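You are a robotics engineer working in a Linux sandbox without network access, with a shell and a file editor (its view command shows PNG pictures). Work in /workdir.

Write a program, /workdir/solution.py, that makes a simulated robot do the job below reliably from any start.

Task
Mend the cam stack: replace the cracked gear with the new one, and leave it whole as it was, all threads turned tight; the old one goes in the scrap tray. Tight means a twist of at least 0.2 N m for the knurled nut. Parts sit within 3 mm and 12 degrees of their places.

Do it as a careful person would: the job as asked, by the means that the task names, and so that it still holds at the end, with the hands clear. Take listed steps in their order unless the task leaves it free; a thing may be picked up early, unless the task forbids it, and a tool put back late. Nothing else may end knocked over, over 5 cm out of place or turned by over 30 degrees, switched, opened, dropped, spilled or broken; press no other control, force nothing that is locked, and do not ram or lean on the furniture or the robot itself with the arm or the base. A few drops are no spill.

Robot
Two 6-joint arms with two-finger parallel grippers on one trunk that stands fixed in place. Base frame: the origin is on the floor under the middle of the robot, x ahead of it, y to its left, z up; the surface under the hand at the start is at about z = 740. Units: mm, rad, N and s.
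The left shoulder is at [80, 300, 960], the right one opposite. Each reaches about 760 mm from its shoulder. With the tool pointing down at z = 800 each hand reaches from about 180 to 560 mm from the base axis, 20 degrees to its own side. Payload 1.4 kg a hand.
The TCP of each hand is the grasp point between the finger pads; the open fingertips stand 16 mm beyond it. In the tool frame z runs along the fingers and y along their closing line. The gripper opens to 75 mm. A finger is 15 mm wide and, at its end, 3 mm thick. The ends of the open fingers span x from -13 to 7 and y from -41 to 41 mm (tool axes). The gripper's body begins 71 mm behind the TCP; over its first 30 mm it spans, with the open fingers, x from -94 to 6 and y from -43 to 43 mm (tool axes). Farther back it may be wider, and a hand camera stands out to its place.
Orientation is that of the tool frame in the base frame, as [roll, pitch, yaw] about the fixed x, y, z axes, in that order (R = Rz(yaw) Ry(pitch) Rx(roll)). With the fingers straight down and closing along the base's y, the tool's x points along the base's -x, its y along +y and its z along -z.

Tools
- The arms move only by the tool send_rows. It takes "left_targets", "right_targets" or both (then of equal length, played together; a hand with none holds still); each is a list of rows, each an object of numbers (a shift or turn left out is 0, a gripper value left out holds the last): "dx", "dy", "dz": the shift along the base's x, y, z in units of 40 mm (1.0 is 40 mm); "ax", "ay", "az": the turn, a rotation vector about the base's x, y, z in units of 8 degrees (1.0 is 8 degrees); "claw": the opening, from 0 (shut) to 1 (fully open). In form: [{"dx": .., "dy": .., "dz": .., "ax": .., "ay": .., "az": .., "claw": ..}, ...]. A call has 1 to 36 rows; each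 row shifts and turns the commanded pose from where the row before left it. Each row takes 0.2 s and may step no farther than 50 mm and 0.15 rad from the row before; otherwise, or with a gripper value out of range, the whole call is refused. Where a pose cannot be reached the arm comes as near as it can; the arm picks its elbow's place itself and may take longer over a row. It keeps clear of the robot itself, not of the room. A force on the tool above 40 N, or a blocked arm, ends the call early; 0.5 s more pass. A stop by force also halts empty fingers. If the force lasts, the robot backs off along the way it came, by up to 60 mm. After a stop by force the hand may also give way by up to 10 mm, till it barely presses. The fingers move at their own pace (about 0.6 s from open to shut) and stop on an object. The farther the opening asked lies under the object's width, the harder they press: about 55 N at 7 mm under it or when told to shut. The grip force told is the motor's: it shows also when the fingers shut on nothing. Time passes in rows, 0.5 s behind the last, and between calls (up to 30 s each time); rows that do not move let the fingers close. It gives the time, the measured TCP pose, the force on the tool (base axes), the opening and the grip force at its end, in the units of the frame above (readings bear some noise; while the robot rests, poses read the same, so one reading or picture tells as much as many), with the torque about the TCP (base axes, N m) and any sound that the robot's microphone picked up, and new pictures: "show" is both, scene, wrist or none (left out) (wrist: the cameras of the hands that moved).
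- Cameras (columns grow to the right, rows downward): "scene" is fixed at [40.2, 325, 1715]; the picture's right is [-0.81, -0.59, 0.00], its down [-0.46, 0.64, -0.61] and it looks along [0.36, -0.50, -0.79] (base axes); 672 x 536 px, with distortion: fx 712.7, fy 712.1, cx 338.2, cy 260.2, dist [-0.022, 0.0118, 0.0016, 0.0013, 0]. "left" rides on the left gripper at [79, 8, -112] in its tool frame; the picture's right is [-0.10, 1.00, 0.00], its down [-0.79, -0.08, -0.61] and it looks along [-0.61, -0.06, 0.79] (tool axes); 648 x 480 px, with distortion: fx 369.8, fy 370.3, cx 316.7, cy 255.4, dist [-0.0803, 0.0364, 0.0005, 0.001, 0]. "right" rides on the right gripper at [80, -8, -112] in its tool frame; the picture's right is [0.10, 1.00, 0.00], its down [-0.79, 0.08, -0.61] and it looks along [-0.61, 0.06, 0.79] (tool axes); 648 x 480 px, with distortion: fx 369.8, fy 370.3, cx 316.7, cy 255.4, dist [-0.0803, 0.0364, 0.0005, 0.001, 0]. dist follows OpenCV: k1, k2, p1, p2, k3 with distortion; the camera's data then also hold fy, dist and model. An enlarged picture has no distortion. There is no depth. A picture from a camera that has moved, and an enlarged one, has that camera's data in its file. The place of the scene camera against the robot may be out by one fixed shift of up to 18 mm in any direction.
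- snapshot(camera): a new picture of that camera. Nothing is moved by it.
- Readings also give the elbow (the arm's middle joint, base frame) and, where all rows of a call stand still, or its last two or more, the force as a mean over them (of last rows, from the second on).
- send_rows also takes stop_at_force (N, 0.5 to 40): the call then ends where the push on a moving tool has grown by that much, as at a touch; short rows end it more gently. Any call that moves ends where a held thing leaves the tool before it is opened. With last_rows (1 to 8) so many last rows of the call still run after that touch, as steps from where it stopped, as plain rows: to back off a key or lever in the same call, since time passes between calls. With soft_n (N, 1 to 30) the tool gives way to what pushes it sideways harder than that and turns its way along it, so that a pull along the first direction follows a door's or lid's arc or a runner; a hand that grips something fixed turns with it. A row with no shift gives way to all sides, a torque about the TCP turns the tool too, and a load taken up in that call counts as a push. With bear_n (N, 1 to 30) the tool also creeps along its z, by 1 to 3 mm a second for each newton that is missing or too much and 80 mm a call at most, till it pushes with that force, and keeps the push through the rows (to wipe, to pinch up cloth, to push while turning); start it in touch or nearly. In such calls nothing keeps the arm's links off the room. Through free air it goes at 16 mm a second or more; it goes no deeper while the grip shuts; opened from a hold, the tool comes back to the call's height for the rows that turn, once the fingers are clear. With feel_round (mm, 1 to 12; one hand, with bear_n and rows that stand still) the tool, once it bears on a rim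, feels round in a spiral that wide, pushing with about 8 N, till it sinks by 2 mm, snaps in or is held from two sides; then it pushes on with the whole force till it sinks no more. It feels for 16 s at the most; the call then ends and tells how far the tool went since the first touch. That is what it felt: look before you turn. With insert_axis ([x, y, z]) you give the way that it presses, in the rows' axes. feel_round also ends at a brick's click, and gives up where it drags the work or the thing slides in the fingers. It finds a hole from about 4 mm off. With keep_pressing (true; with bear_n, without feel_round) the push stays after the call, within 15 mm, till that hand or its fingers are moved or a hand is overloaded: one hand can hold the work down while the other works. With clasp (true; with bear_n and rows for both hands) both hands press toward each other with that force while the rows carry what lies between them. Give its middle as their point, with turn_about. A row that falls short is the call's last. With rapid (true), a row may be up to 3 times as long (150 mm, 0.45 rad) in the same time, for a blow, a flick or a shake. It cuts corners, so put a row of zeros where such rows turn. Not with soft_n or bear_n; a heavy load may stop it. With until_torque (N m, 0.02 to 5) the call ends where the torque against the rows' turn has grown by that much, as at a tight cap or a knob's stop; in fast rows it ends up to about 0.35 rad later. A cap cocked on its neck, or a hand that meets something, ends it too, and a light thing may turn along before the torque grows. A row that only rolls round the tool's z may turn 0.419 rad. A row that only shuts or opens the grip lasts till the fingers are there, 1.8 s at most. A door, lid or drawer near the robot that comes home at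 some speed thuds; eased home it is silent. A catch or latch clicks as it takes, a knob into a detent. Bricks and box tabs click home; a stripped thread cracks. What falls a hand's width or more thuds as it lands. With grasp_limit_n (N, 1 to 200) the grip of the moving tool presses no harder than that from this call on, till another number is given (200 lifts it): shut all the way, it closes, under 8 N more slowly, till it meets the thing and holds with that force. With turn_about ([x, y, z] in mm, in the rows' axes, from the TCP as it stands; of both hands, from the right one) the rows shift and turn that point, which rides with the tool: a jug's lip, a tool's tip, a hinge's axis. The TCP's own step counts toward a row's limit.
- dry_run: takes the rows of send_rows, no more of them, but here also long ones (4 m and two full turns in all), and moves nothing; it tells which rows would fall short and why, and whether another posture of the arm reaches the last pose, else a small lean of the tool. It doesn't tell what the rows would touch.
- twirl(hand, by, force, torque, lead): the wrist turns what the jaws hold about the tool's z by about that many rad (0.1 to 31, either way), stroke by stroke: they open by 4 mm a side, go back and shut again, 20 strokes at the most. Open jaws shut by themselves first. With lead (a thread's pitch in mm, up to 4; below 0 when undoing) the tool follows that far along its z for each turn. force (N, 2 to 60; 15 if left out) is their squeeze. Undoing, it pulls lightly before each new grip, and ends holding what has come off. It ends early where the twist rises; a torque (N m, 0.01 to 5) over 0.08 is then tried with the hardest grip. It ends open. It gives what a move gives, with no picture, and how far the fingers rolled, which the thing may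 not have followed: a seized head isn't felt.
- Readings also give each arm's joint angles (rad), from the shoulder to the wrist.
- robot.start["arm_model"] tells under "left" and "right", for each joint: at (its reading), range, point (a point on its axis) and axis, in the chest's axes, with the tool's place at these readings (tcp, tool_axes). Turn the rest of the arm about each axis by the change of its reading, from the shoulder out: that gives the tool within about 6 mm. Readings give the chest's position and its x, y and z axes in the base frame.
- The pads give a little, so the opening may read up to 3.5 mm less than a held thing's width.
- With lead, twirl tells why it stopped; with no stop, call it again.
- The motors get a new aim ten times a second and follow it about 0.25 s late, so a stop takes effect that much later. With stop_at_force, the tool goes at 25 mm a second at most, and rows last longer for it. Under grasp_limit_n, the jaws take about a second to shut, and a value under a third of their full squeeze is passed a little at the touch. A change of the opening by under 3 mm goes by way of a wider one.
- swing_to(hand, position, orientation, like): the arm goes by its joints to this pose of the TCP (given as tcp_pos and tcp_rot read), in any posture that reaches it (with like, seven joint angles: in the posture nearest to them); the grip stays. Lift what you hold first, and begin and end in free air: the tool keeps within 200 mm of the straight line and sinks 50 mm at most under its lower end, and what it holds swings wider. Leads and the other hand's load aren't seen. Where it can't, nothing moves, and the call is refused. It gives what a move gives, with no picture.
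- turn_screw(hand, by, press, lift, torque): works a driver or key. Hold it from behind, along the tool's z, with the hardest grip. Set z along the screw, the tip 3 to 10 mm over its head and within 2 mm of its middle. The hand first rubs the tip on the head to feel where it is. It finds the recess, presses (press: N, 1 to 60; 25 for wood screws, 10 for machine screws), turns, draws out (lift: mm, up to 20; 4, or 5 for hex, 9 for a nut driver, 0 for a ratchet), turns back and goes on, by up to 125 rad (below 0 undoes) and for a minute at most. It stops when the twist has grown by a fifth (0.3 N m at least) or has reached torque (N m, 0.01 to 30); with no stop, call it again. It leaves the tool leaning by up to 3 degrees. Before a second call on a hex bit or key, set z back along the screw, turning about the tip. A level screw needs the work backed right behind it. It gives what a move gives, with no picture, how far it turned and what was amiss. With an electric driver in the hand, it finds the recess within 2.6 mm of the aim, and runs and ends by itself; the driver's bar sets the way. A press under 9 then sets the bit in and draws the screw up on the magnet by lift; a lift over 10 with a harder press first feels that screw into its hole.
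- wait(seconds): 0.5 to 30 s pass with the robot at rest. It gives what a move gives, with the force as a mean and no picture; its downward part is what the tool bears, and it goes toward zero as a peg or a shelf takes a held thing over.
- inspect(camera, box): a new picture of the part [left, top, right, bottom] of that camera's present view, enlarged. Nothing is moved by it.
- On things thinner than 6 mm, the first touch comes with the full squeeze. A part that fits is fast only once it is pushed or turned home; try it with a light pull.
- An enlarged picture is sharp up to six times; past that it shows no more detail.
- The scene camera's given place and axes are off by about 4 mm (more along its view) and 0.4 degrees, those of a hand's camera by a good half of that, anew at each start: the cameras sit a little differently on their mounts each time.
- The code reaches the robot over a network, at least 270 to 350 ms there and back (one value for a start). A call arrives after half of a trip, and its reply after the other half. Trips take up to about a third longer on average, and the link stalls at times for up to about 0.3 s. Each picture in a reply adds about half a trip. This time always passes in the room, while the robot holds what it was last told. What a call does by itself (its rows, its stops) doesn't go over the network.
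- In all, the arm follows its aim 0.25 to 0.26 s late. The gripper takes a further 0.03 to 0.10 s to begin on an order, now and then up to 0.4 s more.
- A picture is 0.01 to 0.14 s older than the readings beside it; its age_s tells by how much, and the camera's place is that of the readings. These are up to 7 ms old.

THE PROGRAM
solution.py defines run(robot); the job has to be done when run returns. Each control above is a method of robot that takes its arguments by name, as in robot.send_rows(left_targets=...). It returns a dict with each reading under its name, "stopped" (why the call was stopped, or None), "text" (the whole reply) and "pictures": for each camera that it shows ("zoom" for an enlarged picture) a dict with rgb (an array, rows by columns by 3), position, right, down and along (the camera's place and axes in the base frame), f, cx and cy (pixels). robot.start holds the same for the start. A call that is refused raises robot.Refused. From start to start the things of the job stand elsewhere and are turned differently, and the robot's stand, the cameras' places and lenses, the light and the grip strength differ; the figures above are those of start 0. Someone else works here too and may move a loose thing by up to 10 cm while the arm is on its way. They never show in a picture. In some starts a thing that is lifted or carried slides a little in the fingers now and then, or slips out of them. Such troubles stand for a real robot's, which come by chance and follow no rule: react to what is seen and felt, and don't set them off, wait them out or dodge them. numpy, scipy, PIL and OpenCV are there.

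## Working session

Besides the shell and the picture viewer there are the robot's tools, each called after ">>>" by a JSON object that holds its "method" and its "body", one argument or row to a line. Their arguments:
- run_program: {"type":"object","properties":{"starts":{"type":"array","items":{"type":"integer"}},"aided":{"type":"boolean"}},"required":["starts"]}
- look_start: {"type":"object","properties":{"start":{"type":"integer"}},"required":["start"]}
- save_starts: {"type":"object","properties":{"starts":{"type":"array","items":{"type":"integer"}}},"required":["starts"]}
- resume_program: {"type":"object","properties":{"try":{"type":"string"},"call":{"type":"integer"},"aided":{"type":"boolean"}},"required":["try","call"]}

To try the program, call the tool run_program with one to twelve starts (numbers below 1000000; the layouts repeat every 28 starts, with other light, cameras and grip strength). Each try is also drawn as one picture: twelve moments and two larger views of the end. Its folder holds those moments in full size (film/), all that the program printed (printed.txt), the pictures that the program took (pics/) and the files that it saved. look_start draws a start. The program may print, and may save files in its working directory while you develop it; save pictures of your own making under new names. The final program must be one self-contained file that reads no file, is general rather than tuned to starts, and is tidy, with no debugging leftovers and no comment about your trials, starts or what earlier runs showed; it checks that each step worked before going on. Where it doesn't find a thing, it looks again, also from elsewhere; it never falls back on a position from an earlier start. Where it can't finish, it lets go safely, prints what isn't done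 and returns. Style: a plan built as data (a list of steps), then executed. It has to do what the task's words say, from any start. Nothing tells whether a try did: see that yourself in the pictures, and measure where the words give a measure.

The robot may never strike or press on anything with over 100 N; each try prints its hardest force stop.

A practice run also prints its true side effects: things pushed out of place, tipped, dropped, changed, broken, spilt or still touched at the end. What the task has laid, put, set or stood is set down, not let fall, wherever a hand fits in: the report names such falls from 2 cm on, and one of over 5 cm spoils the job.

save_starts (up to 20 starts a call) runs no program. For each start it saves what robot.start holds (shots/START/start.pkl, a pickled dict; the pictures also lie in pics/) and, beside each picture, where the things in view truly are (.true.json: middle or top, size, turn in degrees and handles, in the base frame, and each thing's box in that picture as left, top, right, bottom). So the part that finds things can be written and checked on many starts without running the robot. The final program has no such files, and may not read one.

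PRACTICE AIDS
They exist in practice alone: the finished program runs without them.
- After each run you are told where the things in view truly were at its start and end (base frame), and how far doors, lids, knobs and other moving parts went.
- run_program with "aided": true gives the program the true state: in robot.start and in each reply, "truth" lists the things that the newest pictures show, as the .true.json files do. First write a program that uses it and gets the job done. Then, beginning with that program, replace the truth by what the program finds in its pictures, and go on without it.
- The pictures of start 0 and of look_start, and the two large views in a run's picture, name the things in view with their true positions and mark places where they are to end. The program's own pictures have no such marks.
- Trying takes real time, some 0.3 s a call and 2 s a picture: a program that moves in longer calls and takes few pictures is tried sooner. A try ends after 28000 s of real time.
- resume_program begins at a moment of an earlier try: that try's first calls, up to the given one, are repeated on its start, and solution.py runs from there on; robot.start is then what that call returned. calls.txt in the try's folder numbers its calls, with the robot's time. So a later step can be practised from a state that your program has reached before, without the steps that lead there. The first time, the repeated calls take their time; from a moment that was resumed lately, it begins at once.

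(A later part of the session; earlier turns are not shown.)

View /workdir/tmp/c3.png

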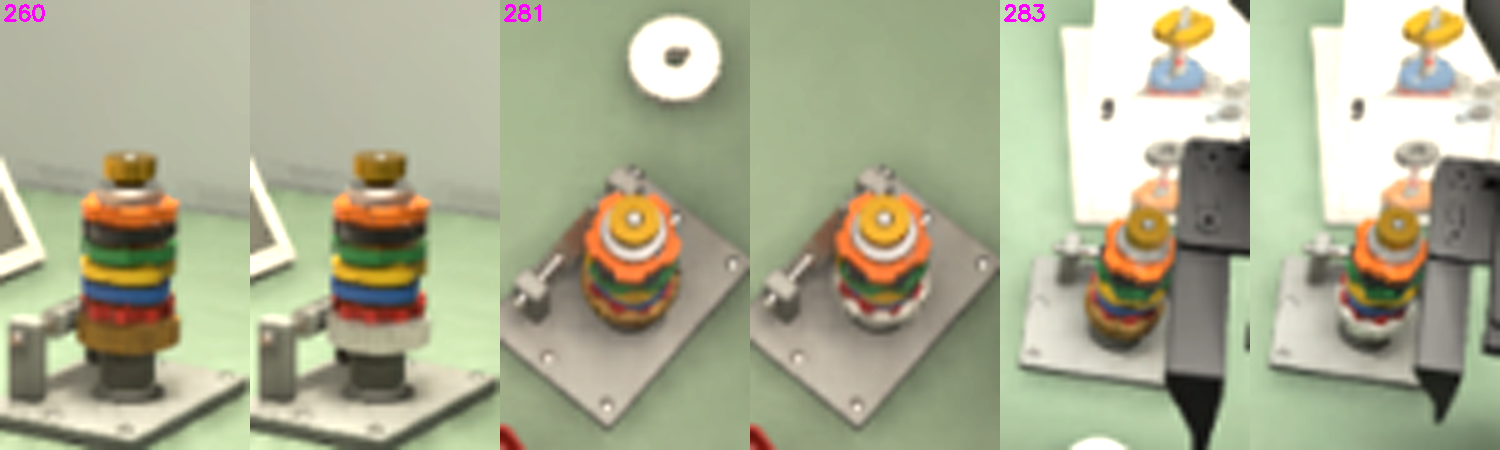

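View /workdir/tmp/p283.png

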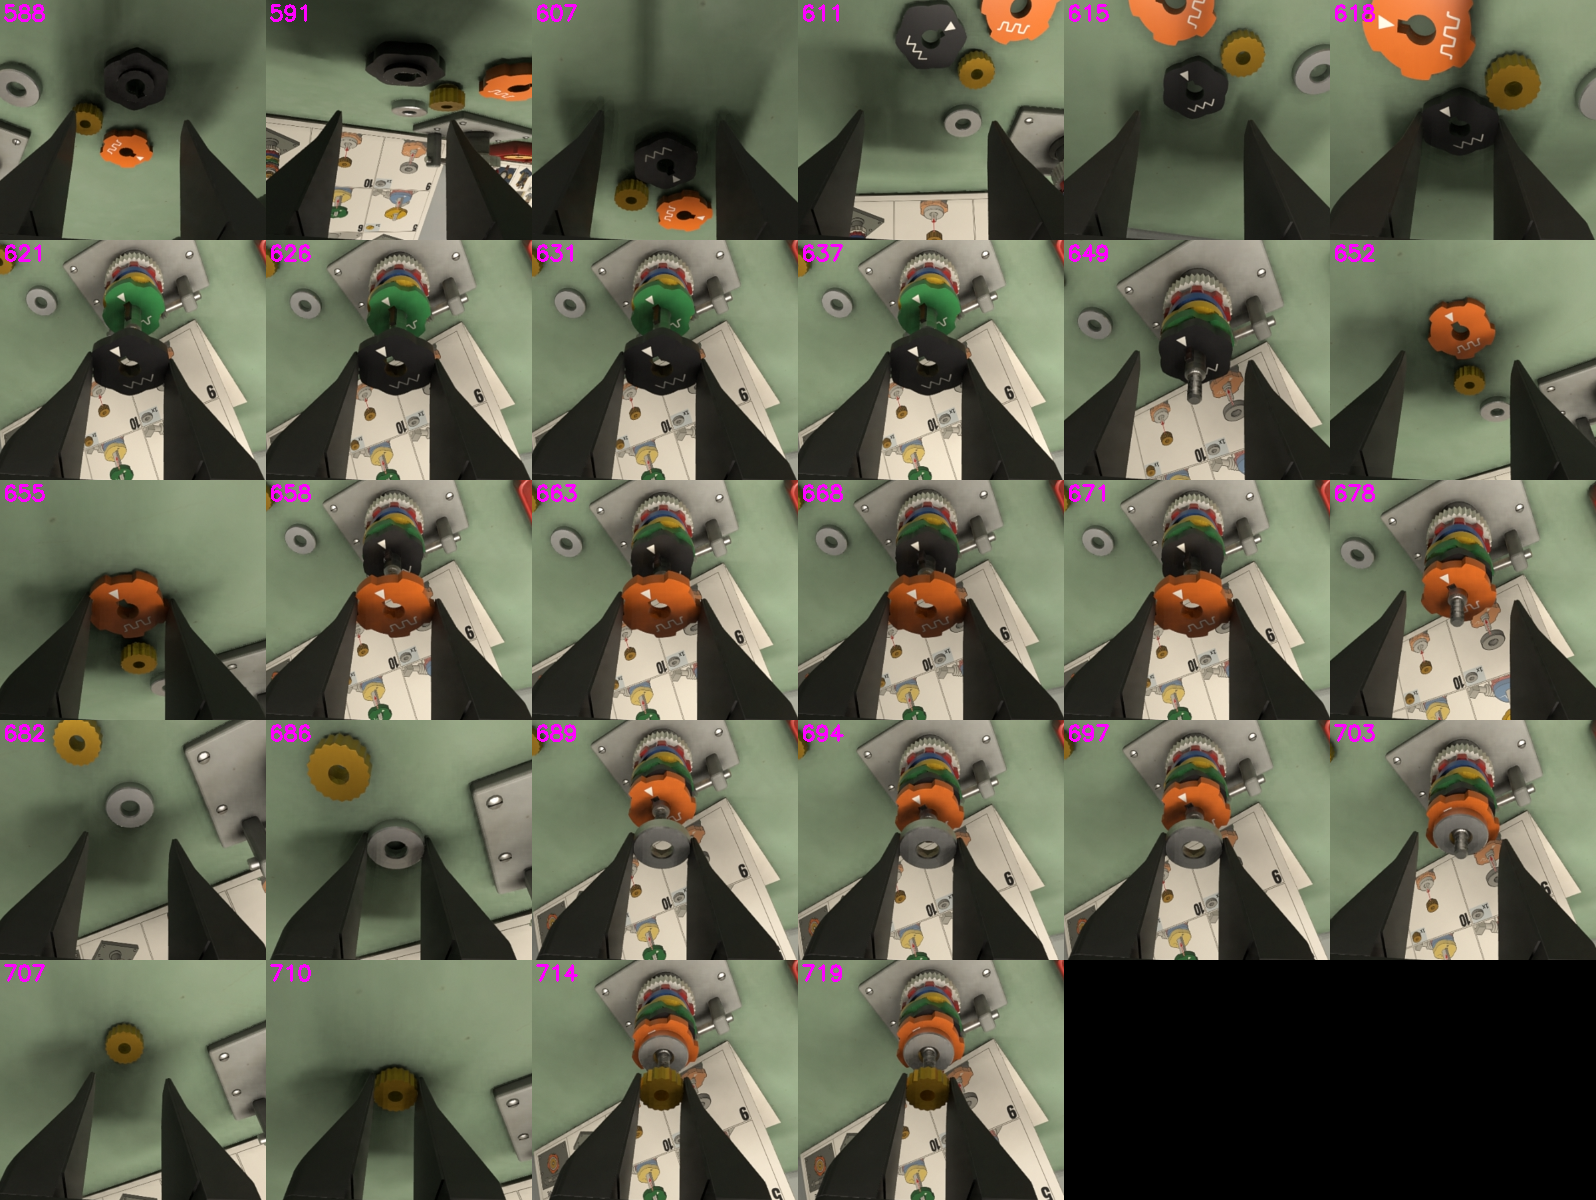

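```bash
cd /workdir && cmp solution.py tmp/final_v3.py && echo same && python3 -m py_compile solution.py && echo compiles && wc -l solution.py && grep -nE "open\(|pickle|truth|imwrite|\.save\(|np\.load" solution.py | head
```

```text
same
compiles
1593 solution.py
```

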